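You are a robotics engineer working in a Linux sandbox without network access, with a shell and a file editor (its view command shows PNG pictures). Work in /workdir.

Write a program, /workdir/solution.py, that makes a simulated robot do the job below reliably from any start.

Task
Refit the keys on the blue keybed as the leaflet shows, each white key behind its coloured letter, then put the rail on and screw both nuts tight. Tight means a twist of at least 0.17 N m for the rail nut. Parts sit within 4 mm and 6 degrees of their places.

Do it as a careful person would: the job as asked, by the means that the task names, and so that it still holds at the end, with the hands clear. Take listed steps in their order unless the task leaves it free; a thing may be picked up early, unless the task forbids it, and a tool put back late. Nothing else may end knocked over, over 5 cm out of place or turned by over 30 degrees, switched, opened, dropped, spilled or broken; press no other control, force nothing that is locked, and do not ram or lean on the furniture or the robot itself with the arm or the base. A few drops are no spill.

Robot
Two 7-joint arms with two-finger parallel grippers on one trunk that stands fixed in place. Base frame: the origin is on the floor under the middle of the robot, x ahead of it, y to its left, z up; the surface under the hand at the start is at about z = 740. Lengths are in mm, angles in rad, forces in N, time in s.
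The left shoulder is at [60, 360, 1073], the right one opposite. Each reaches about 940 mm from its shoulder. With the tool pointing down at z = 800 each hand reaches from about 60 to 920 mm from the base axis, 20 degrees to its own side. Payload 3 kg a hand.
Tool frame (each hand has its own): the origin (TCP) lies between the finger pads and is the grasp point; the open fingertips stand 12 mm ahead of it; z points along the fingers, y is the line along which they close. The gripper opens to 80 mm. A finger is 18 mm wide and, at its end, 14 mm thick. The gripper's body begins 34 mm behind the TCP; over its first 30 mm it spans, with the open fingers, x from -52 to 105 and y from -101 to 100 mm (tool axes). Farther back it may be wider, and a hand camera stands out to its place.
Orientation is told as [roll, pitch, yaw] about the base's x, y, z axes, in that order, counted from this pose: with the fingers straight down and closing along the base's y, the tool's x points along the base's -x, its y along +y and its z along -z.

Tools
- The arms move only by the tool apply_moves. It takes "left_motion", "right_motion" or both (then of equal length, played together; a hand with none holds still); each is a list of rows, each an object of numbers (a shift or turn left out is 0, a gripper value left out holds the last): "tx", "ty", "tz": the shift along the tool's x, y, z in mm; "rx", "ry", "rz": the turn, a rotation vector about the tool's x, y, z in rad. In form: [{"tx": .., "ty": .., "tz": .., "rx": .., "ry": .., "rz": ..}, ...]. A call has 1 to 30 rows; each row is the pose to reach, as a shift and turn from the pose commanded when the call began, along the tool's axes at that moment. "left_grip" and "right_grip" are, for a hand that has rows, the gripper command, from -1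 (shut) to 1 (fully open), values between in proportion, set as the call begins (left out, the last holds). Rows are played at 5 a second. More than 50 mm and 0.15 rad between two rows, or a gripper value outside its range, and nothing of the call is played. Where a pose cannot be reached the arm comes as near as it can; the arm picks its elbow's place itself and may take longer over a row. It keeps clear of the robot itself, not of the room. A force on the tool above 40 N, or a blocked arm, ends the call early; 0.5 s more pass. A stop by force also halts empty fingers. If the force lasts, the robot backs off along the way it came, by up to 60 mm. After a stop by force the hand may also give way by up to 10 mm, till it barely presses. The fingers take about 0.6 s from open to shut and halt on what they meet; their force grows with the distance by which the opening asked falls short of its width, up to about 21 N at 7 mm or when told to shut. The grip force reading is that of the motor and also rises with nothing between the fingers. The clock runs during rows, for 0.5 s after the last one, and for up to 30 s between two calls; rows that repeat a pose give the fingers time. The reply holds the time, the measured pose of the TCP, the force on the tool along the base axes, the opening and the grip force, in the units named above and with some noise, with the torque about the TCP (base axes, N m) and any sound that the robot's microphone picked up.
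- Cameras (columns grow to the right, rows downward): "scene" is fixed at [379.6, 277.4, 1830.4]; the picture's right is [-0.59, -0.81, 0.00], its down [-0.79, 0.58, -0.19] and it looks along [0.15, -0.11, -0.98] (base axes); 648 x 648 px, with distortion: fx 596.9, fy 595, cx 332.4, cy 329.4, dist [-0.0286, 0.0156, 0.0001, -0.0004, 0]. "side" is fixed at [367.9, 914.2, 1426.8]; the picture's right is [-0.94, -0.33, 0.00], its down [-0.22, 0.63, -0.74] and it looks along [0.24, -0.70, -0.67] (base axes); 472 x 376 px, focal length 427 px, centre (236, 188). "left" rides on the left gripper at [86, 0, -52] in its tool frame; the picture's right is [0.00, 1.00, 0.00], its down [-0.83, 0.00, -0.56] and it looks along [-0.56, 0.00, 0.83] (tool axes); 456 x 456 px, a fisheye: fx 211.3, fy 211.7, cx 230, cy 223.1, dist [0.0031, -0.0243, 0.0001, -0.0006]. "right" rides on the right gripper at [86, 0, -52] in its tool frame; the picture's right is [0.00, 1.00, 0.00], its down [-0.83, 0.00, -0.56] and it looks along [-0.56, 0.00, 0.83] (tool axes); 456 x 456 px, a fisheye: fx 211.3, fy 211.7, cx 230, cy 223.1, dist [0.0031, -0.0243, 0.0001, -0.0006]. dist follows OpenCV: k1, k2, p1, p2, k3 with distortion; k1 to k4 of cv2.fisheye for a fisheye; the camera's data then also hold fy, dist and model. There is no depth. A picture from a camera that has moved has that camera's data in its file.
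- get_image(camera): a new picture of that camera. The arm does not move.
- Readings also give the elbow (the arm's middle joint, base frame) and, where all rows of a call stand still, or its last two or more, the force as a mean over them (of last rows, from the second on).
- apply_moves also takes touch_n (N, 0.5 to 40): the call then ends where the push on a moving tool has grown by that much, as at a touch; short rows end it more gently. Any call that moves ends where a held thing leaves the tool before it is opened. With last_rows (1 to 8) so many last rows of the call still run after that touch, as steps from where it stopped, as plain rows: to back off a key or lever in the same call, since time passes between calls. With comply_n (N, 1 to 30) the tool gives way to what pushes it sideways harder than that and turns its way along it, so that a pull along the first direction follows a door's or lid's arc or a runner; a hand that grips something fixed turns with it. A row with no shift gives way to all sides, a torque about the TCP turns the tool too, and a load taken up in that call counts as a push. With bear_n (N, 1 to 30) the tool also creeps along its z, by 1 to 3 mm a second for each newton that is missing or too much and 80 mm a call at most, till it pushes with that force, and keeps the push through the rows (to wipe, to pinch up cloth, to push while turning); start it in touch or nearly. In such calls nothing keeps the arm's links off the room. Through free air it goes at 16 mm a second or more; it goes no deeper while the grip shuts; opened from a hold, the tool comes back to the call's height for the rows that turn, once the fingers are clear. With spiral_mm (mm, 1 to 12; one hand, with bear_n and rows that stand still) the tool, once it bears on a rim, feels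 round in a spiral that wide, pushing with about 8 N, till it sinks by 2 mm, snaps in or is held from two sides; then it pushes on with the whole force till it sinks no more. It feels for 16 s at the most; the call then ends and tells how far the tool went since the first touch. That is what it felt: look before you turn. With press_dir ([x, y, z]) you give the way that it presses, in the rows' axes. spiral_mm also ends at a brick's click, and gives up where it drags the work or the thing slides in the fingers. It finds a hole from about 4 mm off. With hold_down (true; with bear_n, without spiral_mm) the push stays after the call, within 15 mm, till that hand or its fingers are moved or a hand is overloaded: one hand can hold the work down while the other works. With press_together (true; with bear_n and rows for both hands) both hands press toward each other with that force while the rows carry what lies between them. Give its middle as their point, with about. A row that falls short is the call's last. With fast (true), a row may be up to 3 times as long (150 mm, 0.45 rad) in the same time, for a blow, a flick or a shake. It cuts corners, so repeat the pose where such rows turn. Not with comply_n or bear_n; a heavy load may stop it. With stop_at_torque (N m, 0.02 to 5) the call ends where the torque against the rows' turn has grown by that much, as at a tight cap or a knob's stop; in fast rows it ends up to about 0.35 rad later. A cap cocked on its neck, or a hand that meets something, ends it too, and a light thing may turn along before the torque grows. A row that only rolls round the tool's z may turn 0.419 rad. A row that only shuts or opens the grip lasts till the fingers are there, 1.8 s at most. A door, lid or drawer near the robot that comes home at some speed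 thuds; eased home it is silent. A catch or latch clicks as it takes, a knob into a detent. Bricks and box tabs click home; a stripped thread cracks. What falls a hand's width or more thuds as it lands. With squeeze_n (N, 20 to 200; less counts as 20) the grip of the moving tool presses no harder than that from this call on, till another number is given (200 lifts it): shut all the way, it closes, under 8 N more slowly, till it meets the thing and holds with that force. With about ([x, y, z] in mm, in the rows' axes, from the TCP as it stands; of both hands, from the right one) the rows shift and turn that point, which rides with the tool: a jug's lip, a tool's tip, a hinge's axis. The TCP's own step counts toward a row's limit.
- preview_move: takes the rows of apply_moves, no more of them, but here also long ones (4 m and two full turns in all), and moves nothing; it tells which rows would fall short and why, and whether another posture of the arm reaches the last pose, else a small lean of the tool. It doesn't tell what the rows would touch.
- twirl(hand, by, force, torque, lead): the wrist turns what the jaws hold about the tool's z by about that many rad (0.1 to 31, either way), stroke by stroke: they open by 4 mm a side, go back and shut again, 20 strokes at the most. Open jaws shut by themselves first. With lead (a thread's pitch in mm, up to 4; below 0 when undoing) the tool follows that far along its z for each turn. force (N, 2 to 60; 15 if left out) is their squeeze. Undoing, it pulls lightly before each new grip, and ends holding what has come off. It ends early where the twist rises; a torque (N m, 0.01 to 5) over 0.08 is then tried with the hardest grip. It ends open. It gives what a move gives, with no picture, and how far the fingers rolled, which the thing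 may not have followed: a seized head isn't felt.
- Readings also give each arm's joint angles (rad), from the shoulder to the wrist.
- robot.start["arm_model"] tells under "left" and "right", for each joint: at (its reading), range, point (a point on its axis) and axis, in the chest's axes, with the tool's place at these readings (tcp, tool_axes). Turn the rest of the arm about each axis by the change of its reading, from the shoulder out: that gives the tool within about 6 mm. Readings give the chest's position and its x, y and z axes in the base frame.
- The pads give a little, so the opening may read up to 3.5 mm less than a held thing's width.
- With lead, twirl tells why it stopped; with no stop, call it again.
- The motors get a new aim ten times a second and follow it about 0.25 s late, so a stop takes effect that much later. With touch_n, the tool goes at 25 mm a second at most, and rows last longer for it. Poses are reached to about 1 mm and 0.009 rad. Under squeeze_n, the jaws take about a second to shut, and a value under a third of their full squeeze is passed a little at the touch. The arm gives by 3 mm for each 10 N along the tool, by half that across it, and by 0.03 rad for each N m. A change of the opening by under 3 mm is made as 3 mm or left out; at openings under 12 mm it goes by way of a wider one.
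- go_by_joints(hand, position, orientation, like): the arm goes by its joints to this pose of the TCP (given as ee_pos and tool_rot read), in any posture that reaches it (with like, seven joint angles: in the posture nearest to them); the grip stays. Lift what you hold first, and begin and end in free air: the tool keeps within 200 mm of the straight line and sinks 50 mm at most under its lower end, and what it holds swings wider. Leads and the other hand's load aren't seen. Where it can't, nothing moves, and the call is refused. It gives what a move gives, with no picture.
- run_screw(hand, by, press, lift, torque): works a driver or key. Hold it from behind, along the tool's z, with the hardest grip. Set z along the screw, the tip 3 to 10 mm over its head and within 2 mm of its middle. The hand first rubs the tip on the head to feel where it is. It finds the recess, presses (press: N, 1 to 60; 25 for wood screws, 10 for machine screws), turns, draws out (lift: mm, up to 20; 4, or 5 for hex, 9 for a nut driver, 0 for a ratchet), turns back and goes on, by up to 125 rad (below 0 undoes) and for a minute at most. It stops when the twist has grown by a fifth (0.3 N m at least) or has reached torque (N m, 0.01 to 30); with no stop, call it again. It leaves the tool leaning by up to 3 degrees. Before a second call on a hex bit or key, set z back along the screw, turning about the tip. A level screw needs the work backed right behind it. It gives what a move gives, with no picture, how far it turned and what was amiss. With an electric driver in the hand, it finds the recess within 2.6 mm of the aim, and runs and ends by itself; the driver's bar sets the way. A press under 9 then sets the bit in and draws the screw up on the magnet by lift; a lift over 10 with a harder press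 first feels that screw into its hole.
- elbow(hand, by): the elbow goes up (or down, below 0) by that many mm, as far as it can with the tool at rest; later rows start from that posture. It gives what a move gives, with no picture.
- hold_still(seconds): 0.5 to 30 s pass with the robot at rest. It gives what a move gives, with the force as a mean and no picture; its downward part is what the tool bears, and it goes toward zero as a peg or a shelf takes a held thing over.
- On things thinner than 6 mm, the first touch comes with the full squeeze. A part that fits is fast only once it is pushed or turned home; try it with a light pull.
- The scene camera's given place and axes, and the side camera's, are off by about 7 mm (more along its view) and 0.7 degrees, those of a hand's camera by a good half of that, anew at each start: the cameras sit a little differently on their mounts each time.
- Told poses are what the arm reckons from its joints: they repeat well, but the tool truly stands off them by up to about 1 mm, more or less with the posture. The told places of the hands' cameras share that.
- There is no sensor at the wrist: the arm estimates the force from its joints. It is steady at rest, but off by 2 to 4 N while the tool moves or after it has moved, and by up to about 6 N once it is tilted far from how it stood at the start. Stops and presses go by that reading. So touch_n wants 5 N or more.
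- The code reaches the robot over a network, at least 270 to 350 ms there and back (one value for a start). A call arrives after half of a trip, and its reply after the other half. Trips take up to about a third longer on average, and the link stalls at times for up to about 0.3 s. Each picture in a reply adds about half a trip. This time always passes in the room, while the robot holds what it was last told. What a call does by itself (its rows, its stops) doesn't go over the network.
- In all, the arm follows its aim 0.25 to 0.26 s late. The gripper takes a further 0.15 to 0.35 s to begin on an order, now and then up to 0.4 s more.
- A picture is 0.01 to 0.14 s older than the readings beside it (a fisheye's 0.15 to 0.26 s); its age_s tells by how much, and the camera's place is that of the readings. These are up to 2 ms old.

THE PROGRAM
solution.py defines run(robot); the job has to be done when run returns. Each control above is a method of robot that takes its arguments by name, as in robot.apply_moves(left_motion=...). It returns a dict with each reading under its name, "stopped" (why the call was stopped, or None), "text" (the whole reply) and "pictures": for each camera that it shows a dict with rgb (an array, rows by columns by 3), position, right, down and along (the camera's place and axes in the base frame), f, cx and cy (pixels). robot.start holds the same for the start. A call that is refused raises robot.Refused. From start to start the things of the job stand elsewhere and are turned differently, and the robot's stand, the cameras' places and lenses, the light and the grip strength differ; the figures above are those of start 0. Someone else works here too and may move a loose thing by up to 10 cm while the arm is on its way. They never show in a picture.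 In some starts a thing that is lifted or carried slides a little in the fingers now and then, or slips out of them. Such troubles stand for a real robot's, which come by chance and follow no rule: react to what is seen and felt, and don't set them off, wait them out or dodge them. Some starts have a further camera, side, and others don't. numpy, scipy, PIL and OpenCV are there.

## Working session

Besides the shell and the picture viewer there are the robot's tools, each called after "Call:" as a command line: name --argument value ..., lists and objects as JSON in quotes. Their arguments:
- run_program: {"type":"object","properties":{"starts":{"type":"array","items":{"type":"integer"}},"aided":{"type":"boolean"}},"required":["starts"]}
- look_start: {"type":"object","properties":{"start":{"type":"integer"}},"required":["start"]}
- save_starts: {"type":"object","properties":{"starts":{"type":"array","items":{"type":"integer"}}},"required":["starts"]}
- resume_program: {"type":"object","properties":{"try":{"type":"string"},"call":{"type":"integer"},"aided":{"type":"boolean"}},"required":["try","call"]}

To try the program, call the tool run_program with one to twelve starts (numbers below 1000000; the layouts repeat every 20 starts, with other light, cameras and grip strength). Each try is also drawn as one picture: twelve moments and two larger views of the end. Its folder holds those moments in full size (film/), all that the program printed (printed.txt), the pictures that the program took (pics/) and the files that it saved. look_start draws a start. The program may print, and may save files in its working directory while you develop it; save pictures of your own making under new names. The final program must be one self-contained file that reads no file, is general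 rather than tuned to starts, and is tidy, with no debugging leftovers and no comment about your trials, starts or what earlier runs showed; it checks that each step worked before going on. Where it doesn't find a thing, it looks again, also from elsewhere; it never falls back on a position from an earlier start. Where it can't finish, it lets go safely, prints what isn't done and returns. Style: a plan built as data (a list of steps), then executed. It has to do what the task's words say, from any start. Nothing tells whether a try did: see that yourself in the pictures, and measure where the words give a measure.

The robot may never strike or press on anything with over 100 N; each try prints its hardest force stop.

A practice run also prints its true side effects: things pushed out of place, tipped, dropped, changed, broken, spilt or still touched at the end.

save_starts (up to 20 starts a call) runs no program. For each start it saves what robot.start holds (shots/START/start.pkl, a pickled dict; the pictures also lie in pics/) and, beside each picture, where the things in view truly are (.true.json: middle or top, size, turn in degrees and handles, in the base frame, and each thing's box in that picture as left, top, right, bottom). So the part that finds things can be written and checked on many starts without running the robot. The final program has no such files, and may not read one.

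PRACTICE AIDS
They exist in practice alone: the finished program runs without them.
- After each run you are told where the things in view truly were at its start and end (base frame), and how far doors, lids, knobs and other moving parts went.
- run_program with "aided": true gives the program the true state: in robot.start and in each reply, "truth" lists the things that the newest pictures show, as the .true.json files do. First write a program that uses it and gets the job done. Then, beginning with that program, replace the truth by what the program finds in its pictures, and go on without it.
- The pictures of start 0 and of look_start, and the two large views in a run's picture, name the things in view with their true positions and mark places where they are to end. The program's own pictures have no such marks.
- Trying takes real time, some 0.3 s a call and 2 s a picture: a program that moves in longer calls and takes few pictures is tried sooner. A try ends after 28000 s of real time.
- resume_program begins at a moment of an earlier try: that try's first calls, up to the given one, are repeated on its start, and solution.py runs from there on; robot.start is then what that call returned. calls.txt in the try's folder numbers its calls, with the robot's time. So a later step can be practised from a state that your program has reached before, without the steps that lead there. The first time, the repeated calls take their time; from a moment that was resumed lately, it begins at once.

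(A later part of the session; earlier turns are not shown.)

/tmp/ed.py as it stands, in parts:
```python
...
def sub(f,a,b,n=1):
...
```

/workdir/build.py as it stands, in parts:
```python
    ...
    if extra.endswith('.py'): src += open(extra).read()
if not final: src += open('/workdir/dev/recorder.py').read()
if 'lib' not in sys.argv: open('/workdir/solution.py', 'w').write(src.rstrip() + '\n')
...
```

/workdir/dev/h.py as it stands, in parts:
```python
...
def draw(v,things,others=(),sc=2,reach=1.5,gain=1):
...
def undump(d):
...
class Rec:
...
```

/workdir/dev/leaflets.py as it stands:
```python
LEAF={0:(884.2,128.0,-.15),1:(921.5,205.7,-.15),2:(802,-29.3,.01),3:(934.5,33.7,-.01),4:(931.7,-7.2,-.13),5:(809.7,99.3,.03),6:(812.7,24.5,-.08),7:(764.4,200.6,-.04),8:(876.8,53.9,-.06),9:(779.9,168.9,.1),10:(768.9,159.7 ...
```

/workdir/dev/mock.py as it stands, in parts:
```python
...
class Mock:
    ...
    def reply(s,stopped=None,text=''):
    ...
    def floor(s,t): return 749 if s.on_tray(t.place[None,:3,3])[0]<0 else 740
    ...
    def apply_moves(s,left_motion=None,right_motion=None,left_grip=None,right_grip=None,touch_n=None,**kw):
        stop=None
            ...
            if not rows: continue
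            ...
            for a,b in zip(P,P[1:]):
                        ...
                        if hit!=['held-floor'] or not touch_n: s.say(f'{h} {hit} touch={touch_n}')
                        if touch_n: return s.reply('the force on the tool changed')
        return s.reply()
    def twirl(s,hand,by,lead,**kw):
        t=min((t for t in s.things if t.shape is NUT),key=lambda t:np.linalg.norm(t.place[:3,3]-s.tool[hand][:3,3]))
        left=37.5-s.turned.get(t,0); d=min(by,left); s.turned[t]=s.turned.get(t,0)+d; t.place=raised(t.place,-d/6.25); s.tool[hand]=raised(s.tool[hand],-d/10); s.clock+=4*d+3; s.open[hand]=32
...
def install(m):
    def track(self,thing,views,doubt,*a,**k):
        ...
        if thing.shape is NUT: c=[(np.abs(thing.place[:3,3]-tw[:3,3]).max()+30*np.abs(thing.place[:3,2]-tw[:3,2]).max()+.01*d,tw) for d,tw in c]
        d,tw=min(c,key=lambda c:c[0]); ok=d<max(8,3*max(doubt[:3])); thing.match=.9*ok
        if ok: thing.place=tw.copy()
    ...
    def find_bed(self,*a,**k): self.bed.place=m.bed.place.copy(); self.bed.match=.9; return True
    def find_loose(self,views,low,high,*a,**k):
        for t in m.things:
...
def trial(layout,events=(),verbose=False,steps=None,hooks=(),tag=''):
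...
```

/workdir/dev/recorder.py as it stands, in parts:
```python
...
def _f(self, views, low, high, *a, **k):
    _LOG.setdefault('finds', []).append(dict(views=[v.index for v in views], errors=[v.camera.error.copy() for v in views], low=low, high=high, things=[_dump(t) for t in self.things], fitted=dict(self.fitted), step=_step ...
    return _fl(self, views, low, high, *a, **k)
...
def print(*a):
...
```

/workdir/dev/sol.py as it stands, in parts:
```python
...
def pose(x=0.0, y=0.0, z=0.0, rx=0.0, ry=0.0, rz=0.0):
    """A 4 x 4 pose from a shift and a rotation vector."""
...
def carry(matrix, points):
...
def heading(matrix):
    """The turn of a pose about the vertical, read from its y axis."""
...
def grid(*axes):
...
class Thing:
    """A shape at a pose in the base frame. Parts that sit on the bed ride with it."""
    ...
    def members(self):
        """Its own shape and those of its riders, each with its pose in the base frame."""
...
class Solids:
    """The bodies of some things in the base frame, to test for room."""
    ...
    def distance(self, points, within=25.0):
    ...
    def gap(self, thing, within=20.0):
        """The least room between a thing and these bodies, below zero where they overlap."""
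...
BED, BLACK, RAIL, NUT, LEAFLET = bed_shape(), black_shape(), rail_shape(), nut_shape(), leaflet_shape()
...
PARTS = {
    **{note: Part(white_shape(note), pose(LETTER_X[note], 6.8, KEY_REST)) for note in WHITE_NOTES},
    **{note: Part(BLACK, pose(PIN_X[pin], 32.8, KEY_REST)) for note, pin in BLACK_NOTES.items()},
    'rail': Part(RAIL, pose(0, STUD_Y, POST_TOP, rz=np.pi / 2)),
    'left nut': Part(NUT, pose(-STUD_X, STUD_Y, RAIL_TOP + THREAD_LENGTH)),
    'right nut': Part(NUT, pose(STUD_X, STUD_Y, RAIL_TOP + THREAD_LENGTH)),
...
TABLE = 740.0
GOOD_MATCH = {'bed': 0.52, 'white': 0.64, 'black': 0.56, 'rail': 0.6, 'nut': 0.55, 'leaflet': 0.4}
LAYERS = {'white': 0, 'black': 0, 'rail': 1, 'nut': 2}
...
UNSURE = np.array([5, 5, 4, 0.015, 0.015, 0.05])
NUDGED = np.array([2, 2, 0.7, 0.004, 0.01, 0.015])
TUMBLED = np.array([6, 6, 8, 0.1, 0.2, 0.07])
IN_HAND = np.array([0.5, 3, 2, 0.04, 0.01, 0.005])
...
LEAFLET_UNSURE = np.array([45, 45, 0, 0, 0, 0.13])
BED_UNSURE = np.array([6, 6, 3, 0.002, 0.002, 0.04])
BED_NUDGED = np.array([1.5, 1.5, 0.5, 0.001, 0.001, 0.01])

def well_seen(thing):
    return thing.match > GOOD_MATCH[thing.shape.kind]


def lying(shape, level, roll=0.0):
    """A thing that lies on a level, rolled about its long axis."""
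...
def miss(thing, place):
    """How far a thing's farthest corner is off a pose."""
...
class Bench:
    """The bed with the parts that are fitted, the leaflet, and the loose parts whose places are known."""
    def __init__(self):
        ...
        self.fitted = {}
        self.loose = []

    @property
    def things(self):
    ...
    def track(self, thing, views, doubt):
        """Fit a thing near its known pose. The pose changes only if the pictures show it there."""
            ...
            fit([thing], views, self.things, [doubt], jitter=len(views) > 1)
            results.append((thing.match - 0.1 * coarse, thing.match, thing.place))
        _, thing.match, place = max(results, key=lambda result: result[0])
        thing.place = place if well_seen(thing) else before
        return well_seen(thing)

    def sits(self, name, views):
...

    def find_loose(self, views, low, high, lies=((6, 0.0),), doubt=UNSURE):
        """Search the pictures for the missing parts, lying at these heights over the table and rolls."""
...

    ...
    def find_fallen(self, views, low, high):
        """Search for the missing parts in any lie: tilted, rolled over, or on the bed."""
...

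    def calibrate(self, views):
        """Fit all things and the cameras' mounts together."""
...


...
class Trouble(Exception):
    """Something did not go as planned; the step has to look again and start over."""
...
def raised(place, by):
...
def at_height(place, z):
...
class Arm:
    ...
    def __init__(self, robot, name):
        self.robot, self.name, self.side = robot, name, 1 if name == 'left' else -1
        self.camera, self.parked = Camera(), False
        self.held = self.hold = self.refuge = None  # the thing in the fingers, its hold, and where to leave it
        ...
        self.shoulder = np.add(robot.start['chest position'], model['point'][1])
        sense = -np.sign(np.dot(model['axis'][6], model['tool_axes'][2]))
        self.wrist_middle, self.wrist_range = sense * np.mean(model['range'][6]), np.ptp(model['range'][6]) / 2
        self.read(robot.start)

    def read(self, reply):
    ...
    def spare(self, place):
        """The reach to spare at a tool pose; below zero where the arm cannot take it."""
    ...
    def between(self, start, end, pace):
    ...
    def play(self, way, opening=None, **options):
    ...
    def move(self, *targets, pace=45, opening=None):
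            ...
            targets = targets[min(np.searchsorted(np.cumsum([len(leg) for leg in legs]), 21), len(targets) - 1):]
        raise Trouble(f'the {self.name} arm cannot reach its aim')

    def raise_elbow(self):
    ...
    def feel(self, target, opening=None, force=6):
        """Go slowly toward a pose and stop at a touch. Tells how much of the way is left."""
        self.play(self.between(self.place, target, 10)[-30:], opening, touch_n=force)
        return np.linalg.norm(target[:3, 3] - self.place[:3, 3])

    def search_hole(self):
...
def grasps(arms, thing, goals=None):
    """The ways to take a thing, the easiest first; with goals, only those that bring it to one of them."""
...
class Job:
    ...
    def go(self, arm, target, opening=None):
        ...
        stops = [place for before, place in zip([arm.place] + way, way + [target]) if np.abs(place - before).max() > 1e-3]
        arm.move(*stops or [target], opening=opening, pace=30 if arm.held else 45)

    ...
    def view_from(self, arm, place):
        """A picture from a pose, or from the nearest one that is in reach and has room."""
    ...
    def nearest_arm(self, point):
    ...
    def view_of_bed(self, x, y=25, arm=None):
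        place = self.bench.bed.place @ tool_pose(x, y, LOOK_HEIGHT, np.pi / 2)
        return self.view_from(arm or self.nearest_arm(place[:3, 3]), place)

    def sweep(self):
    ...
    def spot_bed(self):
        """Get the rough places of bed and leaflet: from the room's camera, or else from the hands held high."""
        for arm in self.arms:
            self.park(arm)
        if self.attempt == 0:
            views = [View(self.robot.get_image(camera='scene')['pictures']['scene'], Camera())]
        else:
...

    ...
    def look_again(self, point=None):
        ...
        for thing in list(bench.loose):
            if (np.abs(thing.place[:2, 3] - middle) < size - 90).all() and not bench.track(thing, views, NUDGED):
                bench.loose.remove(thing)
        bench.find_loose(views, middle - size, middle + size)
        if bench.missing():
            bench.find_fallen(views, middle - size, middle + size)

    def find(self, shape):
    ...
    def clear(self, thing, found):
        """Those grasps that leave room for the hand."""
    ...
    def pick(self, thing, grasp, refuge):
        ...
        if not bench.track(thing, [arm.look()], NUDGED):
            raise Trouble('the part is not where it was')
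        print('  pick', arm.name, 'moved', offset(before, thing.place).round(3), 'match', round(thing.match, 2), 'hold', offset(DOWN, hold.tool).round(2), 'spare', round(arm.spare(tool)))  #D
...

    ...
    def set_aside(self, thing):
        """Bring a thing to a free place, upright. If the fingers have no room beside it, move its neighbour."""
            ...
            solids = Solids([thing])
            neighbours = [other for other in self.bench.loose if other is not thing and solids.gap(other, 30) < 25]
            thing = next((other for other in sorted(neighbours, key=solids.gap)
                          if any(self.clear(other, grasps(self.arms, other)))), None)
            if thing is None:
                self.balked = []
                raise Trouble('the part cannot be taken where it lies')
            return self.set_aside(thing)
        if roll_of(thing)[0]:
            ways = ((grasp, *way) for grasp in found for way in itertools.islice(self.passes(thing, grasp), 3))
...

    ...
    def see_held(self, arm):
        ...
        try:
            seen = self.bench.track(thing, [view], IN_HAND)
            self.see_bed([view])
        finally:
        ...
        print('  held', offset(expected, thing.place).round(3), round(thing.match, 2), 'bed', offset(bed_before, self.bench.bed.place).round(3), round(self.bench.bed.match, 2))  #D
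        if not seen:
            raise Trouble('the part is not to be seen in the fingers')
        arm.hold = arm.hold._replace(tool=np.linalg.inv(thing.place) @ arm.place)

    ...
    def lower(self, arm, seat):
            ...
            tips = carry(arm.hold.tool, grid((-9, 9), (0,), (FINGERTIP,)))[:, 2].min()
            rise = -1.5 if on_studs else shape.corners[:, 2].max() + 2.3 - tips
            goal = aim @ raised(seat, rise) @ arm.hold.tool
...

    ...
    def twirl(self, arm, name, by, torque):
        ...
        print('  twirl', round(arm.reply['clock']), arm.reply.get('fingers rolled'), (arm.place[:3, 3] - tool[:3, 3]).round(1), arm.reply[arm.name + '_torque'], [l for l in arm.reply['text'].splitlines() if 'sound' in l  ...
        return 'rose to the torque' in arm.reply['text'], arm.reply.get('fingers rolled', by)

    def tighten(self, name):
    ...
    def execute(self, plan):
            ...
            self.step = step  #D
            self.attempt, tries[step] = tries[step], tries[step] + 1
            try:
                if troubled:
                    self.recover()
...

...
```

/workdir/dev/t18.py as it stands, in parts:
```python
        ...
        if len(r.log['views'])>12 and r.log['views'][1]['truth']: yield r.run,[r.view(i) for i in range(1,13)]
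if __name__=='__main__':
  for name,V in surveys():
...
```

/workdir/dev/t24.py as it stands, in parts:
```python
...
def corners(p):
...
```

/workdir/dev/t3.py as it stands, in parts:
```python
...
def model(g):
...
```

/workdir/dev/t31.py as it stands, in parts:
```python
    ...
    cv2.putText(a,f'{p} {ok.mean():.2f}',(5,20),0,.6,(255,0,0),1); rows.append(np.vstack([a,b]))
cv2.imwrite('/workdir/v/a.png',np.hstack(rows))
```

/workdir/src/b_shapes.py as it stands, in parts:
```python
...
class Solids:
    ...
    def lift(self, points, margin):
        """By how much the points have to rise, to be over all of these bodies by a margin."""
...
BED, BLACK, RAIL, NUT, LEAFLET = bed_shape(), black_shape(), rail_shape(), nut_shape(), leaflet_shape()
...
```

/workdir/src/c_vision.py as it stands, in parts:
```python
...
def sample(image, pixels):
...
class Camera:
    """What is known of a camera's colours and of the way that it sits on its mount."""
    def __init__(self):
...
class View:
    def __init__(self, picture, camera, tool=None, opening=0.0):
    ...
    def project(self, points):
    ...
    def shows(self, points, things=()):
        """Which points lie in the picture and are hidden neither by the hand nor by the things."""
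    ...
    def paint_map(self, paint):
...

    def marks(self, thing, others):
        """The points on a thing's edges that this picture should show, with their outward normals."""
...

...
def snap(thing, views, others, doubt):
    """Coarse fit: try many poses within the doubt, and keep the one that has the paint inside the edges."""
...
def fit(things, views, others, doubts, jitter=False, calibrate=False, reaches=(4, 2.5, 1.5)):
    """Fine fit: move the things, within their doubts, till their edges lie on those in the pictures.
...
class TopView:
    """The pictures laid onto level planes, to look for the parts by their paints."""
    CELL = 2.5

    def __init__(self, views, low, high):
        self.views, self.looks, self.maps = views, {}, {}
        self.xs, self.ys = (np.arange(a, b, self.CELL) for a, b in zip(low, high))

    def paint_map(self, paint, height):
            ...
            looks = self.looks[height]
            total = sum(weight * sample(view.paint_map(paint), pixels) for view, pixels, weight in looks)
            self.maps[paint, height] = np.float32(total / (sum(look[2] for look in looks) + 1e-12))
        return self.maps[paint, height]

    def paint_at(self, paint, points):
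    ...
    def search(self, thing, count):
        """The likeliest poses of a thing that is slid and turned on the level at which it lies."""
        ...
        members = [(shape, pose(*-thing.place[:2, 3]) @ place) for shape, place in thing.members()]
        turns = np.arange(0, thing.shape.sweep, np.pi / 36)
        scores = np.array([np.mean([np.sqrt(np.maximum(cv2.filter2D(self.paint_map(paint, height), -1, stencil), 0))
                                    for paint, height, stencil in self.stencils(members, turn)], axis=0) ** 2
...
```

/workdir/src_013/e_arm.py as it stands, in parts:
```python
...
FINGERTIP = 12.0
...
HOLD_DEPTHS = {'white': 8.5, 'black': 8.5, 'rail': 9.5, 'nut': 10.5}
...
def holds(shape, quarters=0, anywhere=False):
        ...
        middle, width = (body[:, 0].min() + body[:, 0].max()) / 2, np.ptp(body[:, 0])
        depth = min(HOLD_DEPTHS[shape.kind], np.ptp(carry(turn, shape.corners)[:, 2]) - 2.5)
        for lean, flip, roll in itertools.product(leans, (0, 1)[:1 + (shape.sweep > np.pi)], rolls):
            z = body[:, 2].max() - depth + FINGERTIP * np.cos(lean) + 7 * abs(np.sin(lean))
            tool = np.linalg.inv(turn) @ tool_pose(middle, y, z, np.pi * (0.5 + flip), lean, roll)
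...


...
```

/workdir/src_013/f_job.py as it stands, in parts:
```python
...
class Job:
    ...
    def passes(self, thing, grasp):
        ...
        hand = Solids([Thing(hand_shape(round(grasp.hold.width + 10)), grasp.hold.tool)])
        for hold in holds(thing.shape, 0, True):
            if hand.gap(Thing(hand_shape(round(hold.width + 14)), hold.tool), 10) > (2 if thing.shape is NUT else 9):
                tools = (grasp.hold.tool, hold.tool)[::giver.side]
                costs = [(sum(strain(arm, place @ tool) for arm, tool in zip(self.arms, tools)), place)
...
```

```bash
cd /workdir; cat > /tmp/e1.py <<'E'
exec(open('/tmp/ed.py').read())
F='src/f_job.py'; D='src/d_bench.py'; A='src/e_arm.py'; V='src/c_vision.py'
# --- vision: explain away
sub(V,'''    def marks(self, thing, others):''','''    def covered(self, paint, things):
        """The pixels at which these things show a paint."""
        mask = np.zeros(self.rgb.shape[:2], np.uint8)
        for shape, place in (member for thing in things for member in thing.members()):
            for body in (body for body in shape.bodies if body.paint == paint):
                pixels, along = np.int32(self.project(carry(place, body.skin)).round()), body.skin[:, 1]
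                for y in np.arange(along.min(), along.max(), 10):
                    cv2.fillConvexPoly(mask, cv2.convexHull(pixels[np.abs(along - y - 5) < 15]), 1)
        return cv2.dilate(mask, np.ones((3, 3)))

    def marks(self, thing, others):''')
sub(V,'''    """The pictures laid onto level planes, to look for the parts by their paints."""''','''    """The pictures laid onto level planes, to look for parts by the paints that known things do not explain."""''')
sub(V,'''    def __init__(self, views, low, high):
        self.views, self.looks, self.maps = views, {}, {}
''','''    def __init__(self, views, low, high, known=()):
        self.views, self.known, self.looks, self.maps = views, known, {}, {}
''')
sub(V,'''            total = sum(weight * sample(view.paint_map(paint), pixels) for view, pixels, weight in looks)
''','''            total = sum(weight * sample(view.paint_map(paint) * (1 - view.covered(paint, self.known)), pixels)
                        for view, pixels, weight in looks)
''')
sub(V,'''        turns = np.arange(0, thing.shape.sweep, np.pi / 36)
''','''        turns = np.arange(0, thing.shape.sweep if abs(rest[2, 2]) > 0.99 else 2 * np.pi, np.pi / 36)
''')
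# --- bench
s=open(D).read()
a=s.index('    def find_loose(self'); b=s.index('    def calibrate(self')
s=s[:a]+'''    def candidates(self, top, lies, doubt, spare):
        """The poses that the pictures and the laws of rest allow for the missing parts, lying in these ways."""
        missing, solids = self.missing(), self.solids()
        for (height, roll), shape in itertools.product(lies, dict.fromkeys(missing)):
            things = (Thing(shape, place) for place in top.search(lying(shape, self.level + height, roll), 40))
            things = (thing for thing in things if self.on_table(thing, top, solids) and not self.buried(thing, 0.5)
                      and self.afloat(thing, solids) < 12)
            for place in [thing.place for thing in itertools.islice(things, missing.count(shape) + spare)]:
                for turn in (0, np.pi) if shape is BLACK else (0,):
                    thing = Thing(shape, pose(*place[:3, 3], rz=turn) @ pose(*-place[:3, 3]) @ place)
                    for size in (1, 0.6) if doubt is TUMBLED else (1,):
                        snap(thing, top.views, self.things, doubt * size)
                        fit([thing], top.views, self.things, [doubt * size], reaches=(5, 4, 2.5, 1.5))
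                    self.tried.append((thing, height, roll))  #D
                    if well_seen(thing) and self.on_table(thing, top, solids) and self.afloat(thing, solids) < 4:
                        yield thing

    def find_loose(self, views, low, high, fallen=False):
        """Search the pictures for the missing parts: upright, and if they may have fallen, in any lie and on the bed."""
        self.tried = []  #D
        top = TopView(views, low, high, self.things)
        found = list(self.candidates(top, [(6, 0)], UNSURE, 3))
        if fallen and sum(thing.match > 0.87 and thing.evidence > 40 for thing in found) < len(self.missing()):
            rolls = np.arange(4) * np.pi / 2
            found += self.candidates(top, grid((6,), rolls), TUMBLED, 2)
            middle = self.bed.place[:2, 3]
            if (middle > low - 100).all() and (middle < high + 100).all():
                top = TopView(views, middle - 240, middle + 240, self.things)
                found += self.candidates(top, grid((22, 38, 54), rolls), TUMBLED, 1)
        for thing in found:
            thing.evidence *= 0.4 ** sum(np.linalg.norm(thing.place[:3, 3] - point) < 25 for point in self.spurned)
        for thing in sorted(found, key=lambda thing: -thing.evidence):
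            took = thing.shape in self.missing() and thing.evidence > 5 and not self.buried(thing, 0.1) and not self.at_seat(thing)  #D
            print('  found', took, thing.shape.kind, thing.place[:3, 3].round(), 'roll', round(np.arctan2(-thing.place[2, 0], thing.place[2, 2]), 2), 'pitch', round(thing.place[2, 1], 2), round(thing.evidence), round(thing.match, 2), round(thing.ground, 2))  #D
            if thing.shape in self.missing() and thing.evidence > 5:
                if not self.buried(thing, 0.1) and not self.at_seat(thing):
                    self.loose.append(thing)

    def spurn(self, thing):
        """Forget a thing that may be a mere likeness, and trust the next find at its place less."""
        self.loose.remove(thing)
        self.spurned.append(thing.place[:3, 3])

    def at_seat(self, thing):
        return any(shape is thing.shape and miss(thing, self.bed.place @ seat) < 4 for shape, seat in PARTS.values())

    def on_bed(self, thing):
        points = carry(np.linalg.inv(self.bed.place), thing.skin())
        return (np.abs(points[:, :2]) < (112, 100)).all(axis=1).any()

    def on_table(self, thing, top, solids):
        """Whether a thing is in full view, with table, mat or known things round it."""
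        skin = thing.skin()
        ring = np.vstack([skin[::4] + step for step in grid((-22, 22), (-22, 22), (0,))])
        ring[:, 2] = skin[:, 2].mean()
        ring = ring[Solids([thing]).distance(ring) > 10]
        ring[:, 2] = self.level + 10
        ground = (top.paint_at('mat', ring) + top.paint_at('wood', ring) > 0.3) | (solids.distance(ring) < 12)
        thing.ground = ground.mean()  #D
        behind = carry(np.linalg.inv(self.leaflet.place), skin.mean(axis=0))
        return (ground.mean() > 0.6 and (behind[0] < 15 or abs(behind[1]) > 210)
                and any(view.shows(skin).mean() > 0.85 for view in top.views))

    def afloat(self, thing, solids):
        """How far a thing is from all that could bear it: a mat, the rail's blocks or a known thing."""
        return min(thing.skin()[:, 2].min() - self.level - (19 if thing.shape is RAIL else 11), solids.gap(thing))

    def buried(self, thing, share):
        """Whether more than a share of a thing lies within known things or under the table's top."""
        skin = thing.skin()
        core = (skin + np.median(skin, axis=0) * [0, 0, 1]) / [1, 1, 2]
        inside = self.solids().distance(core) < 0.5
        return np.mean(inside | (core[:, 2] < self.level)) > share

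'''+s[b:]
open(D,'w').write(s)
sub(D,'''        self.loose = []

    @property''','''        self.loose, self.spurned = [], []
        self.lenience = 0.0  # by how much a thing that is expected may look worse, when a step is tried again

    @property''')
sub(D,'''        _, thing.match, place = max(results, key=lambda result: result[0])
        thing.place = place if well_seen(thing) else before
        return well_seen(thing)
''','''        _, thing.match, thing.evidence, place = max(results, key=lambda result: result[0])
        seen = well_seen(thing, self.lenience)
        thing.place = place if seen else before
        return seen
''')
sub(D,"thing.match, thing.place))","thing.match, thing.evidence, thing.place))")
sub(D,'''def well_seen(thing):
    return thing.match > GOOD_MATCH[thing.shape.kind]''','''def well_seen(thing, lenience=0.0):
    return thing.match > GOOD_MATCH[thing.shape.kind] - lenience''')
sub(D,"BED_UNSURE = np.array([6, 6, 3,","BED_UNSURE = np.array([6, 6, 0.3,")
sub(D,"GOOD_MATCH = {'bed': 0.52,","GOOD_MATCH = {'bed': 0.48,")
# --- arm
sub(A,'''        self.play(self.between(self.place, target, 10)[-30:], opening, touch_n=force)
        return np.linalg.norm(target[:3, 3] - self.place[:3, 3])
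''','''        left = np.inf
        while True:
            self.play(self.between(self.place, target, 10)[-30:], opening, touch_n=force)
            before, left = left, np.linalg.norm(target[:3, 3] - self.place[:3, 3])
            if left < 1.5 or left > before - 1.5:  # the force reading is unsteady: only a second stop there is a touch
                return left
''')
sub(A,'''        sense = -np.sign(np.dot(model['axis'][6], model['tool_axes'][2]))
        self.wrist_middle, self.wrist_range = sense * np.mean(model['range'][6]), np.ptp(model['range'][6]) / 2
''','''        self.sense = -np.sign(np.dot(model['axis'][6], model['tool_axes'][2]))
        self.wrist_middle, self.wrist_range = self.sense * np.mean(model['range'][6]), np.ptp(model['range'][6]) / 2
''')
sub(A,"self.camera, self.parked = Camera(), False","self.camera, self.parked, self.tangled = Camera(), False, False")
sub(A,'''        raise Trouble(f'the {self.name} arm cannot reach its aim')
''','''        self.tangled = True
        raise Trouble(f'the {self.name} arm cannot reach its aim')

    def unwind(self):
        """Roll the hand about its own axis till the wrist is well away from its stops."""
        turn = self.sense * self.reply[self.name + '_joint angles'][6] - self.wrist_middle
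        if abs(turn) > 1.5:
            self.play([self.place @ pose(rz=angle) for angle in np.linspace(0, turn - np.sign(turn), 16)[1:]])

    def untangle(self):
        """Draw the hand up and back, and bring the joints into the posture that they began in."""
        point, self.tangled = (380, 420 * self.side, TABLE + 330), False
        high = at_height(self.place, max(self.place[2, 3], TABLE + 200))
        for place in (high, pose(*point - high[:3, 3]) @ high):
            self.play([pose(*shift) @ self.place for shift in np.linspace(0, place[:3, 3] - self.place[:3, 3], 30)])
        self.read(self.robot.go_by_joints(hand=self.name, position=list(point), orientation=[0, 0, 0],
                                          like=self.robot.start[self.name + '_joint angles']))
''')
# --- job
sub(F,"pace=30 if arm.held else 45","pace=20 if arm.held else 45")
sub(F,'''        return self.view_from(arm or self.nearest_arm(place[:3, 3]), place)
''','''        return self.view_from(arm if arm and arm.spare(place) > 25 else self.nearest_arm(place[:3, 3]), place)
''')
sub(F,'''            if (np.abs(thing.place[:2, 3] - middle) < size - 90).all() and not bench.track(thing, views, NUDGED):
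                bench.loose.remove(thing)
        bench.find_loose(views, middle - size, middle + size)
        if bench.missing():
            bench.find_fallen(views, middle - size, middle + size)
''','''            if (np.abs(thing.place[:2, 3] - middle) < size - 40).all() and not bench.track(thing, views, NUDGED):
                if thing.evidence < -5 or np.linalg.norm(thing.place[:2, 3] - middle) < 100:
                    bench.loose.remove(thing)
        bench.find_loose(views, middle - size, middle + size, fallen=True)
''')
sub(F,'''            raise Trouble('the part is not where it was')''','''            bench.spurn(thing)
            raise Trouble('the part is not where it was')''')
sub(F,'''            neighbours = [other for other in self.bench.loose if other is not thing and solids.gap(other, 30) < 25]
            thing = next((other for other in sorted(neighbours, key=solids.gap)
                          if any(self.clear(other, grasps(self.arms, other)))), None)
            if thing is None:
                self.balked = []
                raise Trouble('the part cannot be taken where it lies')
            return self.set_aside(thing)
''','''            neighbours = [other for other in self.bench.loose if other is not thing and solids.gap(other, 30) < 25]
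            for other in sorted(neighbours, key=solids.gap):
                if any(self.clear(other, grasps(self.arms, other))):
                    return self.set_aside(other)
            self.bench.spurn(thing)
            self.doubted, self.balked = thing.place[:3, 3], []
            raise Trouble('the part cannot be taken where it lies')
''')
sub(F,'''            seen = self.bench.track(thing, [view], IN_HAND)
''','''            self.bench.track(thing, [view], IN_HAND)
''')
sub(F,'''        if not seen:
            raise Trouble('the part is not to be seen in the fingers')
''','''        if thing.match < 0.35:
            raise Trouble('the part is not to be seen in the fingers')
''')
sub(F,"shape.corners[:, 2].max() + 2.3 - tips","shape.corners[:, 2].max() + 3 + max(0, TABLE - self.bench.level) - tips")
sub(F,'''        return 'rose to the torque' in arm.reply['text'], arm.reply.get('fingers rolled', by)
''','''        outcome = 'rose to the torque' in arm.reply['text'], arm.reply.get('fingers rolled', by)
        arm.unwind()
        return outcome
''')
sub(F,'''        for arm in self.arms:
            if arm.held and arm.opening''','''        for arm in self.arms:
            if arm.tangled:
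                arm.untangle()
            if arm.held and arm.opening''')
sub(F,'''            self.attempt, tries[step] = tries[step], tries[step] + 1
''','''            self.attempt, tries[step] = tries[step], tries[step] + 1
            self.bench.lenience = 0.025 * max(0, self.attempt - 2)
''')
sub('dev/recorder.py',"fallen=bool(a))","fallen=bool(a or k))")
E
python3 /tmp/e1.py; python3 build.py lib; cd dev; cat > fd.py <<'E'
# usage: fd.py run:k ... -> redo recorded searches (k = index in finds); draws the result
from h import *
import sol
def redo(r,k,show=6):
    f=r.log['finds'][k]; V=[r.view(i,e) for i,e in zip(f['views'],f['errors'])]
    for v,i in zip(V,f['views']): v.rgb=v.rgb/v.camera.gain*r.log['views'][i]['gain']
    T=[undump(t) for t in f['things']]; b=Bench(); b.bed=T[0]; b.fitted=dict(f['fitted']); b.loose=[t for t in T[1:] if t.shape is not LEAFLET]
    b.leaflet=next((t for t in T if t.shape is LEAFLET),b.leaflet); lines=[]; sol.print=lambda *a:lines.append(' '.join(map(str,a)))
    for t in list(b.loose):
        if not b.track(t,V,NUDGED) and t.evidence<-5: b.loose.remove(t)
    n=len(b.loose); miss_=[NAME[s] for s in b.missing()]; t0=time.time(); b.find_loose(V,f['low'],f['high'],fallen=True); new=b.loose[n:]
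    tr={(t['name'],tuple(t['centre']),t['yaw'],t.get('tilt')) for v in V for t in v.truth or [] if any(m in t['name'] for m in miss_)}
    tr=[t for t in tr if not any(np.linalg.norm(carry(p,(0,0,10))-t[1])<8 for u in [b.bed]+b.loose[:n] for s,p in u.members())]
    print(f'{r.run}:{k}',miss_,len(b.tried),'tried',round(time.time()-t0),'s; truth',tr)
    seen=[]
    for l in lines:
        if l[:40].replace('False','True') not in seen and len(seen)<show: seen.append(l[:40].replace('False','True')); print(l)
    return b,V,new
if __name__=='__main__':
    ims=[]
    for a in sys.argv[1:]:
        run,k=a.split(':'); b,V,new=redo(Rec(run),int(k),4)
        ims.append(cv2.resize(draw(V[-2],new,b.things,2),(456,456),interpolation=cv2.INTER_AREA))
    n=min(3,len(ims))
    while len(ims)%n: ims.append(ims[0]*0)
    cv2.imwrite('/workdir/v/a.png',np.vstack([np.hstack(ims[i:i+n]) for i in range(0,len(ims),n)]))
E
python3 - <<'E'
from h import *
for run in sorted(glob.glob('/workdir/runs/01[13]*/rec.pkl')):
    r=Rec(run.split('/')[-2]); print(r.run,[(k,f['step'][-7:],len(f['views'])) for k,f in enumerate(r.log.get('finds',[])) if k and not f.get('fallen')][:7])
E
python3 fd.py 013_start39:3 013_start39:5 013_start34:2
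```

```text
1725 lines
011_start0 []
011_start1 []
011_start13 []
011_start14 []
011_start19 []
011_start2 []
011_start4 []
011_start7 []
013_start20 [(1, 'G sharp', 3), (2, ' nut on', 5)]
013_start21 []
013_start22 [(1, ' nut on', 3), (2, ' nut on', 3), (3, ' nut on', 3), (4, ' nut on', 3), (5, ' nut on', 3), (6, ' nut on', 3), (7, ' nut on', 3)]
013_start24 [(1, 'rail on', 3), (2, 'rail on', 3)]
013_start27 [(1, 'e key B', 3), (2, 'rail on', 3), (3, 'rail on', 3), (4, 'rail on', 3), (5, ' nut on', 3)]
013_start33 [(1, 'e key C', 5), (3, 'e key C', 5), (5, 'e key C', 5), (7, 'e key C', 5), (9, 'e key C', 5), (11, 'e key C', 5), (13, 'e key C', 3)]
013_start34 [(1, 'e key F', 3), (2, 'e key B', 5), (4, 'e key G', 3), (6, 'e key G', 3), (8, 'e key G', 14)]
013_start39 [(1, 'e key F', 3), (2, 'e key B', 5), (3, 'D sharp', 5), (5, 'D sharp', 3)]
013_start39:3 ['black', 'black'] 114 tried 35 s; truth [('black key', (674.0, -101.0, 764.0), -1.0, 0), ('black key', (557.0, -41.0, 755.0), 58.0, 90), ('black key', (566.0, 308.0, 755.0), 72.0, 90)]
  found True black [565. 323. 753.] roll 1.54 pitch -0.01 64 0.87 1.0
  found False black [565. 323. 753.] roll 1.54 pitch -0.01 64 0.87 1.0
  found False black [564. 317. 761.] roll 2.89 pitch -0.02 16 0.6 0.88
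  found False black [596. 100. 786.] roll 3.14 pitch -0.01 15 0.7 1.0
013_start39:5 ['black'] 80 tried 16 s; truth [('black key', (674.0, -101.0, 764.0), -1.0, 0), ('black key', (557.0, -41.0, 755.0), 58.0, 90)]
  found True black [549. -55. 752.] roll -1.59 pitch -0.0 51 0.96 1.0
  found False black [549. -55. 752.] roll -1.59 pitch -0.0 51 0.96 0.91
  found False black [593.  99. 787.] roll 0.37 pitch 0.02 6 0.61 1.0
  found False black [599.  99. 784.] roll 0.33 pitch -0.04 5 0.59 1.0
013_start34:2 ['teal'] 38 tried 16 s; truth [('teal dot key', (713.0, 27.0, 790.0), -93.0, 9)]
  found True white [711.  28. 778.] roll 0.07 pitch -0.14 92 0.85 0.99
  found False white [711.  28. 778.] roll 0.07 pitch -0.14 92 0.84 0.99
  found False white [885. -99. 741.] roll 1.53 pitch -0.09 7 0.65 0.93
```

```bash
cd /workdir/dev; sed -i "s/def find_loose(self,views,low,high,\*a,\*\*k):/def find_loose(self,views,low,high,*a,**k):/; s/thing.match=.9\*ok/thing.match=.9*ok; thing.evidence=20 if ok else -20/" mock.py; cat > m2.py <<'E'
# mock with tumbles: m2.py seed count
from mock import *
def tumble(rng,info):
    def f(m,t):
        q=rng.choice([1,3,1,3,2] if t.shape.kind=='white' else [1,3] if t.shape is BLACK else [2,2,0] if t.shape is NUT else [0,2])
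        for _ in range(200):
            p=pose(*t.place[:2,3]+rng.normal(size=2)*25,rz=heading(t.place)+rng.normal()*.4,ry=0)@pose(ry=q*np.pi/2); u=Thing(t.shape,p)
            u.place=raised(p,m.floor(u)-u.skin()[:,2].min())
            if Solids([o for o in m.things if o is not t]).gap(u)>1: break
        else:
            u.place=raised(u.place,Solids([o for o in m.things if o is not t]).lift(u.skin(),.5))
        t.place=u.place; info.append((t.name,int(q),t.place[:3,3].round().tolist(),round(heading(t.place),1)))
    return f
def one(seed,verbose=False):
    rng=np.random.default_rng(seed); info=[]; layout=seed%20
    k=int(rng.choice([1,3,5,8,9,11,13,14,15,16]))+(layout in(1,3,4,13,15))+(layout==4)
    return trial(layout,[(k,rng.uniform(30,260),tumble(rng,info))],tag=(seed,info),verbose=verbose)
if __name__=='__main__':
    for seed in eval(sys.argv[1]): one(seed,len(sys.argv)>2)
E
(timeout 570 python3 m2.py "range(0,10)" > /tmp/a.txt 2>&1 & timeout 570 python3 m2.py "range(10,20)" > /tmp/b.txt 2>&1; wait); cat /tmp/a.txt /tmp/b.txt | sed -E 's/calls [0-9]+ pics [0-9]+ //; s/fit the (white|black) key//g' | cut -c1-420
```

```text
0 (0, [('nut', 2, [769.0, -159.0, 763.0], np.float64(-1.8))]) FAILED seated 14 clock 485 carries 15 spare 33 cpu 32 [] ['put the left nut on: the part slipped out of the fingers', 'put the left nut on: there is no free place for the part', 'put the left nut on: there is no free place for the part', 'put the left nut on: there is no free place for the part']
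1 (1, [('black', 3, [706.0, 358.0, 746.0], np.float64(-1.5))]) OK seated 16 clock 1056 carries 22 spare 12 cpu 25 [" G sharp: right ['hand-purple', 'held-floor'] touch=6", " G sharp: right ['hand-blue', 'hand-purple', 'held-floor'] touch=6", " G sharp: right ['hand-teal', 'hand-blue', 'hand-purple', 'held-floor'] touch=6", " G sharp: right ['hand-table', 'hand-teal', 'hand-blue', 'hand-purple', 'held-floor'] touch=6"
2 (2, [('nut', 2, [759.0, -349.0, 763.0], np.float64(-1.2))]) FAILED seated 15 clock 505 carries 16 spare 24 cpu 34 [] ['put the left nut on: the part slipped out of the fingers', 'put the right nut on: there is no free place for the part', 'put the right nut on: there is no free place for the part', 'put the right nut on: there is no free place for the part']
3 (3, [('nut', 2, [802.0, -283.0, 763.0], np.float64(-1.6))]) FAILED seated 14 clock 513 carries 16 spare 13 cpu 40 [] ['put the left nut on: the part slipped out of the fingers', 'put the left nut on: there is no free place for the part', 'put the left nut on: there is no free place for the part', 'put the left nut on: there is no free place for the part']
4 (4, [('rail', 2, [848.0, 254.0, 752.0], np.float64(-0.6))]) FAILED seated 13 clock 505 carries 16 spare 23 cpu 39 [] ['put the rail on: the part slipped out of the fingers', 'put the rail on: there is no free place for the part', 'put the rail on: there is no free place for the part', 'put the rail on: there is no free place for the part']
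5 (5, [('black', 3, [604.0, -88.0, 755.0], np.float64(-1.1))]) OK seated 16 clock 1041 carries 20 spare 11 cpu 34 [" A sharp: right ['hand-table', 'held-floor'] touch=6", " A sharp: right ['hand-table'] touch=None", "put the left nut on: right ['hand-pink', 'held-floor'] touch=6", "put the left nut on: right ['hand-pink'] touch=None"] [' A sharp: the part slipped out of the fingers', ' A sharp: the part is not where 
6 (6, [('black', 3, [531.0, 351.0, 755.0], np.float64(-1.2))]) OK seated 16 clock 953 carries 19 spare 30 cpu 27 [" A sharp: right ['hand-blue', 'held-floor'] touch=6", " A sharp: right ['hand-blue'] touch=None"] [' C sharp: the part slipped out of the fingers', ' A sharp: the part is not where it was']
7 (7, [('nut', 2, [667.0, -25.0, 763.0], np.float64(-1.5))]) FAILED seated 15 clock 522 carries 16 spare 26 cpu 33 [] ['put the right nut on: the part slipped out of the fingers', 'put the right nut on: there is no free place for the part', 'put the right nut on: there is no free place for the part', 'put the right nut on: there is no free place for the part']
8 (8, [('rail', 0, [807.0, 132.0, 740.0], np.float64(0.2))]) OK seated 16 clock 897 carries 17 spare 14 cpu 21 [] ['put the rail on: the part slipped out of the fingers']
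9 (9, [('black', 3, [506.0, 527.0, 755.0], np.float64(-1.1))]) OK seated 16 clock 947 carries 19 spare 12 cpu 25 [" A sharp: right ['hand-bed', 'hand-purple', 'held-floor'] touch=6", " A sharp: right ['hand-bed', 'hand-blue', 'hand-purple', 'held-floor'] touch=6", " A sharp: right ['hand-table', 'hand-bed', 'hand-blue', 'hand-purple', 'held-floor'] touch=6", " A sharp: right ['hand-table', 'hand-bed', 'hand-blue', 'h
10 (10, [('rail', 2, [661.0, 447.0, 761.0], np.float64(-0.1))]) FAILED seated 13 clock 417 carries 14 spare 28 cpu 27 [] ['put the rail on: the part slipped out of the fingers', 'put the rail on: there is no free place for the part', 'put the rail on: there is no free place for the part', 'put the rail on: there is no free place for the part']
11 (11, [('yellow', 1, [558.0, 334.0, 799.0], np.float64(-2.1))]) OK seated 16 clock 907 carries 19 spare 30 cpu 23 [" E: right ['hand-table', 'held-floor'] touch=6", " E: right ['hand-table', 'hand-bed', 'held-floor'] touch=6", " E: right ['hand-table', 'hand-bed'] touch=None"] [' E: the part slipped out of the fingers', ' E: the part cannot be taken where it lies']
12 (12, [('black', 1, [533.0, -184.0, 755.0], np.float64(-1.1))]) OK seated 16 clock 934 carries 19 spare 43 cpu 27 [" A sharp: left ['hand-orange', 'hand-yellow', 'held-floor'] touch=6", " A sharp: left ['hand-orange', 'hand-yellow', 'hand-green', 'held-floor'] touch=6", " A sharp: left ['hand-table', 'hand-orange', 'hand-yellow', 'hand-green', 'hand-teal', 'held-floor'] touch=6", " A sharp: left ['hand-table', 'han
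13 (13, [('nut', 0, [734.0, -114.0, 749.0], np.float64(-1.1))]) OK seated 16 clock 1009 carries 19 spare 13 cpu 28 ["put the left nut on: right ['hand-table', 'hand-pink', 'held-floor'] touch=6", "put the left nut on: right ['hand-table', 'hand-pink'] touch=None"] ['put the left nut on: the part slipped out of the fingers', 'put the left nut on: the part cannot be taken where it lies']
14 (14, [('yellow', 2, [683.0, 164.0, 760.0], np.float64(-1.6))]) FAILED seated 2 clock 213 carries 3 spare 32 cpu 12 [] [' E: the part slipped out of the fingers', ' E: the part cannot be taken where it lies', ' E: the part cannot be taken where it lies', ' E: the part cannot be taken where it lies']
15 (15, [('nut', 0, [743.0, 26.0, 812.0], np.float64(-0.9))]) OK seated 16 clock 1016 carries 20 spare 23 cpu 25 ["put the left nut on: left ['hand-table', 'hand-red', 'hand-orange', 'hand-yellow', 'hand-green', 'hand-teal', 'held-floor'] touch=6", "put the left nut on: left ['hand-table', 'hand-red', 'hand-orange', 'hand-yellow', 'hand-green', 'hand-teal'] touch=None"] ['put the left nut on: the part cannot be taken
16 (16, [('black', 3, [501.0, -114.0, 746.0], np.float64(-1.5))]) OK seated 16 clock 936 carries 19 spare 28 cpu 26 [] [' F sharp: the part slipped out of the fingers', ' A sharp: the part is not where it was']
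17 (17, [('rail', 2, [767.0, 368.0, 761.0], np.float64(-0.8))]) FAILED seated 13 clock 441 carries 14 spare 34 cpu 31 [] ['put the rail on: the part slipped out of the fingers', 'put the rail on: there is no free place for the part', 'put the rail on: there is no free place for the part', 'put the rail on: there is no free place for the part']
18 (18, [('nut', 2, [691.0, -140.0, 763.0], np.float64(-0.2))]) FAILED seated 14 clock 449 carries 15 spare 14 cpu 30 [] ['put the left nut on: the part slipped out of the fingers', 'put the left nut on: there is no free place for the part', 'put the left nut on: there is no free place for the part', 'put the left nut on: there is no free place for the part']
19 (19, [('black', 1, [573.0, 107.0, 794.0], np.float64(-2.2))]) OK seated 16 clock 932 carries 19 spare 21 cpu 27 [" F sharp: right ['hand-pink', 'held-floor'] touch=6", " F sharp: right ['hand-pink'] touch=None"] [' F sharp: the part slipped out of the fingers', ' F sharp: the part is not where it was']
```

```bash
cd /workdir; cat > /tmp/e1.py <<'E'
exec(open('/tmp/ed.py').read())
F='src/f_job.py'; D='src/d_bench.py'; A='src/e_arm.py'; V='src/c_vision.py'
sub('dev/mock.py',"""                        if touch_n: return s.reply('the force on the tool changed')""","""                        if touch_n:
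                            s.tool[h]=a@pose(*o*(i-1)/n)
                            if s.held[h]: s.held[h][0].place=s.tool[h]@s.held[h][1]
                            return s.reply('the force on the tool changed')""")
sub('dev/m2.py',"if t.shape is NUT else [0,2]","if t.shape is NUT else [0]")
sub('dev/m2.py',"round(heading(t.place),1)","round(float(heading(t.place)),1)")
sub(A,'''        depth = min(HOLD_DEPTHS[shape.kind], np.ptp(carry(turn, shape.corners)[:, 2]) - 2.5)
''','''        tips = max(body[:, 2].max() - HOLD_DEPTHS[shape.kind], carry(turn, shape.corners)[:, 2].min() + 2.5)
''')
sub(A,"z = body[:, 2].max() - depth + FINGERTIP","z = tips + FINGERTIP")
sub(F,'''        for hold in holds(thing.shape, 0, True):
            if hand.gap''','''        for hold in holds(thing.shape, 0, True):
            hold = hold._replace(tool=pose(rz=np.pi / 2 * (thing.shape is NUT)) @ hold.tool)  # on a nut the fingers cross
            if hand.gap''')
sub(D,'''            took = thing.shape in self.missing() and thing.evidence > 5 and''','''            took = thing.shape in self.missing() and thing.evidence > least[thing.shape is NUT] and''')
sub(D,'''            if thing.shape in self.missing() and thing.evidence > 5:''','''            if thing.shape in self.missing() and thing.evidence > least[thing.shape is NUT]:''')
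sub(D,'''        for thing in found:
            thing.evidence *=''','''        least = np.array([20, 7]) * (1 - 5 * self.lenience) * (1 if fallen else 0.3)
        for thing in found:
            thing.evidence *=''')
E
python3 /tmp/e1.py; python3 build.py lib; cd dev; cat > m2.sh <<'E'
cd /workdir; python3 build.py lib >/dev/null; cd dev; (timeout 570 python3 m2.py "$1" > /tmp/a.txt 2>&1 & timeout 570 python3 m2.py "$2" > /tmp/b.txt 2>&1; wait); cat /tmp/a.txt /tmp/b.txt | sed -E "s/calls [0-9]+ pics [0-9]+ //; s/fit the (white|black) key//g; s/'[^']*slipped out of the fingers',? ?//; s/\.0//g; s/^[0-9]+ //; s/ clock [0-9]+//" | cut -c1-330
E
bash m2.sh "[0,1,2,3,5,6,7]" "[9,11,12,13,14,15,16,19]"
```

```text
1727 lines
(0, [('nut', 2, [769, -159, 763], -1.8)]) OK seated 16 carries 19 spare 28 cpu 22 ["put the left nut on: left ['hand-hand'] touch=None"] []
(1, [('black', 3, [706, 358, 746], -1.5)]) OK seated 16 carries 22 spare 12 cpu 23 [] []
(2, [('nut', 2, [759, -349, 763], -1.2)]) OK seated 16 carries 19 spare 12 cpu 25 ["put the right nut on: left ['hand-hand'] touch=None"] []
(3, [('nut', 2, [802, -283, 763], -1.6)]) OK seated 16 carries 20 spare 13 cpu 25 [] []
(5, [('black', 3, [604, -88, 755], -1.1)]) OK seated 16 carries 20 spare 11 cpu 32 [] []
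(6, [('black', 3, [531, 351, 755], -1.2)]) OK seated 16 carries 19 spare 30 cpu 27 [] []
(7, [('nut', 2, [667, -25, 763], -1.5)]) OK seated 16 carries 19 spare 26 cpu 25 [] []
(9, [('black', 3, [506, 527, 755], -1.1)]) OK seated 16 carries 19 spare 12 cpu 27 [] []
(11, [('yellow', 1, [558, 334, 799], -2.1)]) OK seated 16 carries 19 spare 30 cpu 24 [] []
(12, [('black', 1, [533, -184, 755], -1.1)]) OK seated 16 carries 19 spare 43 cpu 28 [] []
(13, [('nut', 0, [734, -114, 749], -1.1)]) OK seated 16 carries 19 spare 13 cpu 26 [] []
(14, [('yellow', 2, [683, 164, 760], -1.6)]) FAILED seated 2 carries 3 spare 32 cpu 12 [] [' E: the part cannot be taken where it lies', ' E: the part cannot be taken where it lies', ' E: the part cannot be taken where it lies']
(15, [('nut', 0, [743, 26, 812], -0.9)]) OK seated 16 carries 20 spare 23 cpu 25 [] []
(16, [('black', 3, [501, -114, 746], -1.5)]) OK seated 16 carries 19 spare 29 cpu 26 [] []
(19, [('black', 1, [573, 107, 794], -2.2)]) OK seated 16 carries 19 spare 21 cpu 28 [] []
```

```bash
cd /workdir; ls; wc -l src/*.py; cat build.py; cat /tmp/ed.py
```

```text
build.py
dev
pics
runs
shots
solution.py
src
src_011
src_013
start0
v
   49 src/a_head.py
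  249 src/b_shapes.py
  303 src/c_vision.py
  221 src/d_bench.py
  284 src/e_arm.py
  568 src/f_job.py
 1674 total
import sys, glob, re
final = 'final' in sys.argv
src = ''.join(open(f).read() for f in sorted(glob.glob('/workdir/src/*.py')))
if final:
    src = ''.join(l for l in src.splitlines(True) if not l.rstrip().endswith('#D'))
    src = re.sub(r'\n{4,}', '\n\n\n', src)
open('/workdir/dev/sol.py', 'w').write(src)
for extra in sys.argv[1:]:
    if extra.endswith('.py'): src += open(extra).read()
if not final: src += open('/workdir/dev/recorder.py').read()
if 'lib' not in sys.argv: open('/workdir/solution.py', 'w').write(src.rstrip() + '\n')
print(len(src.splitlines()), 'lines')
import re
def sub(f,a,b,n=1):
    s=open(f).read(); assert s.count(a)>=1,(f,a); assert n!=1 or s.count(a)==1,('many',f,a); open(f,'w').write(s.replace(a,b))
```

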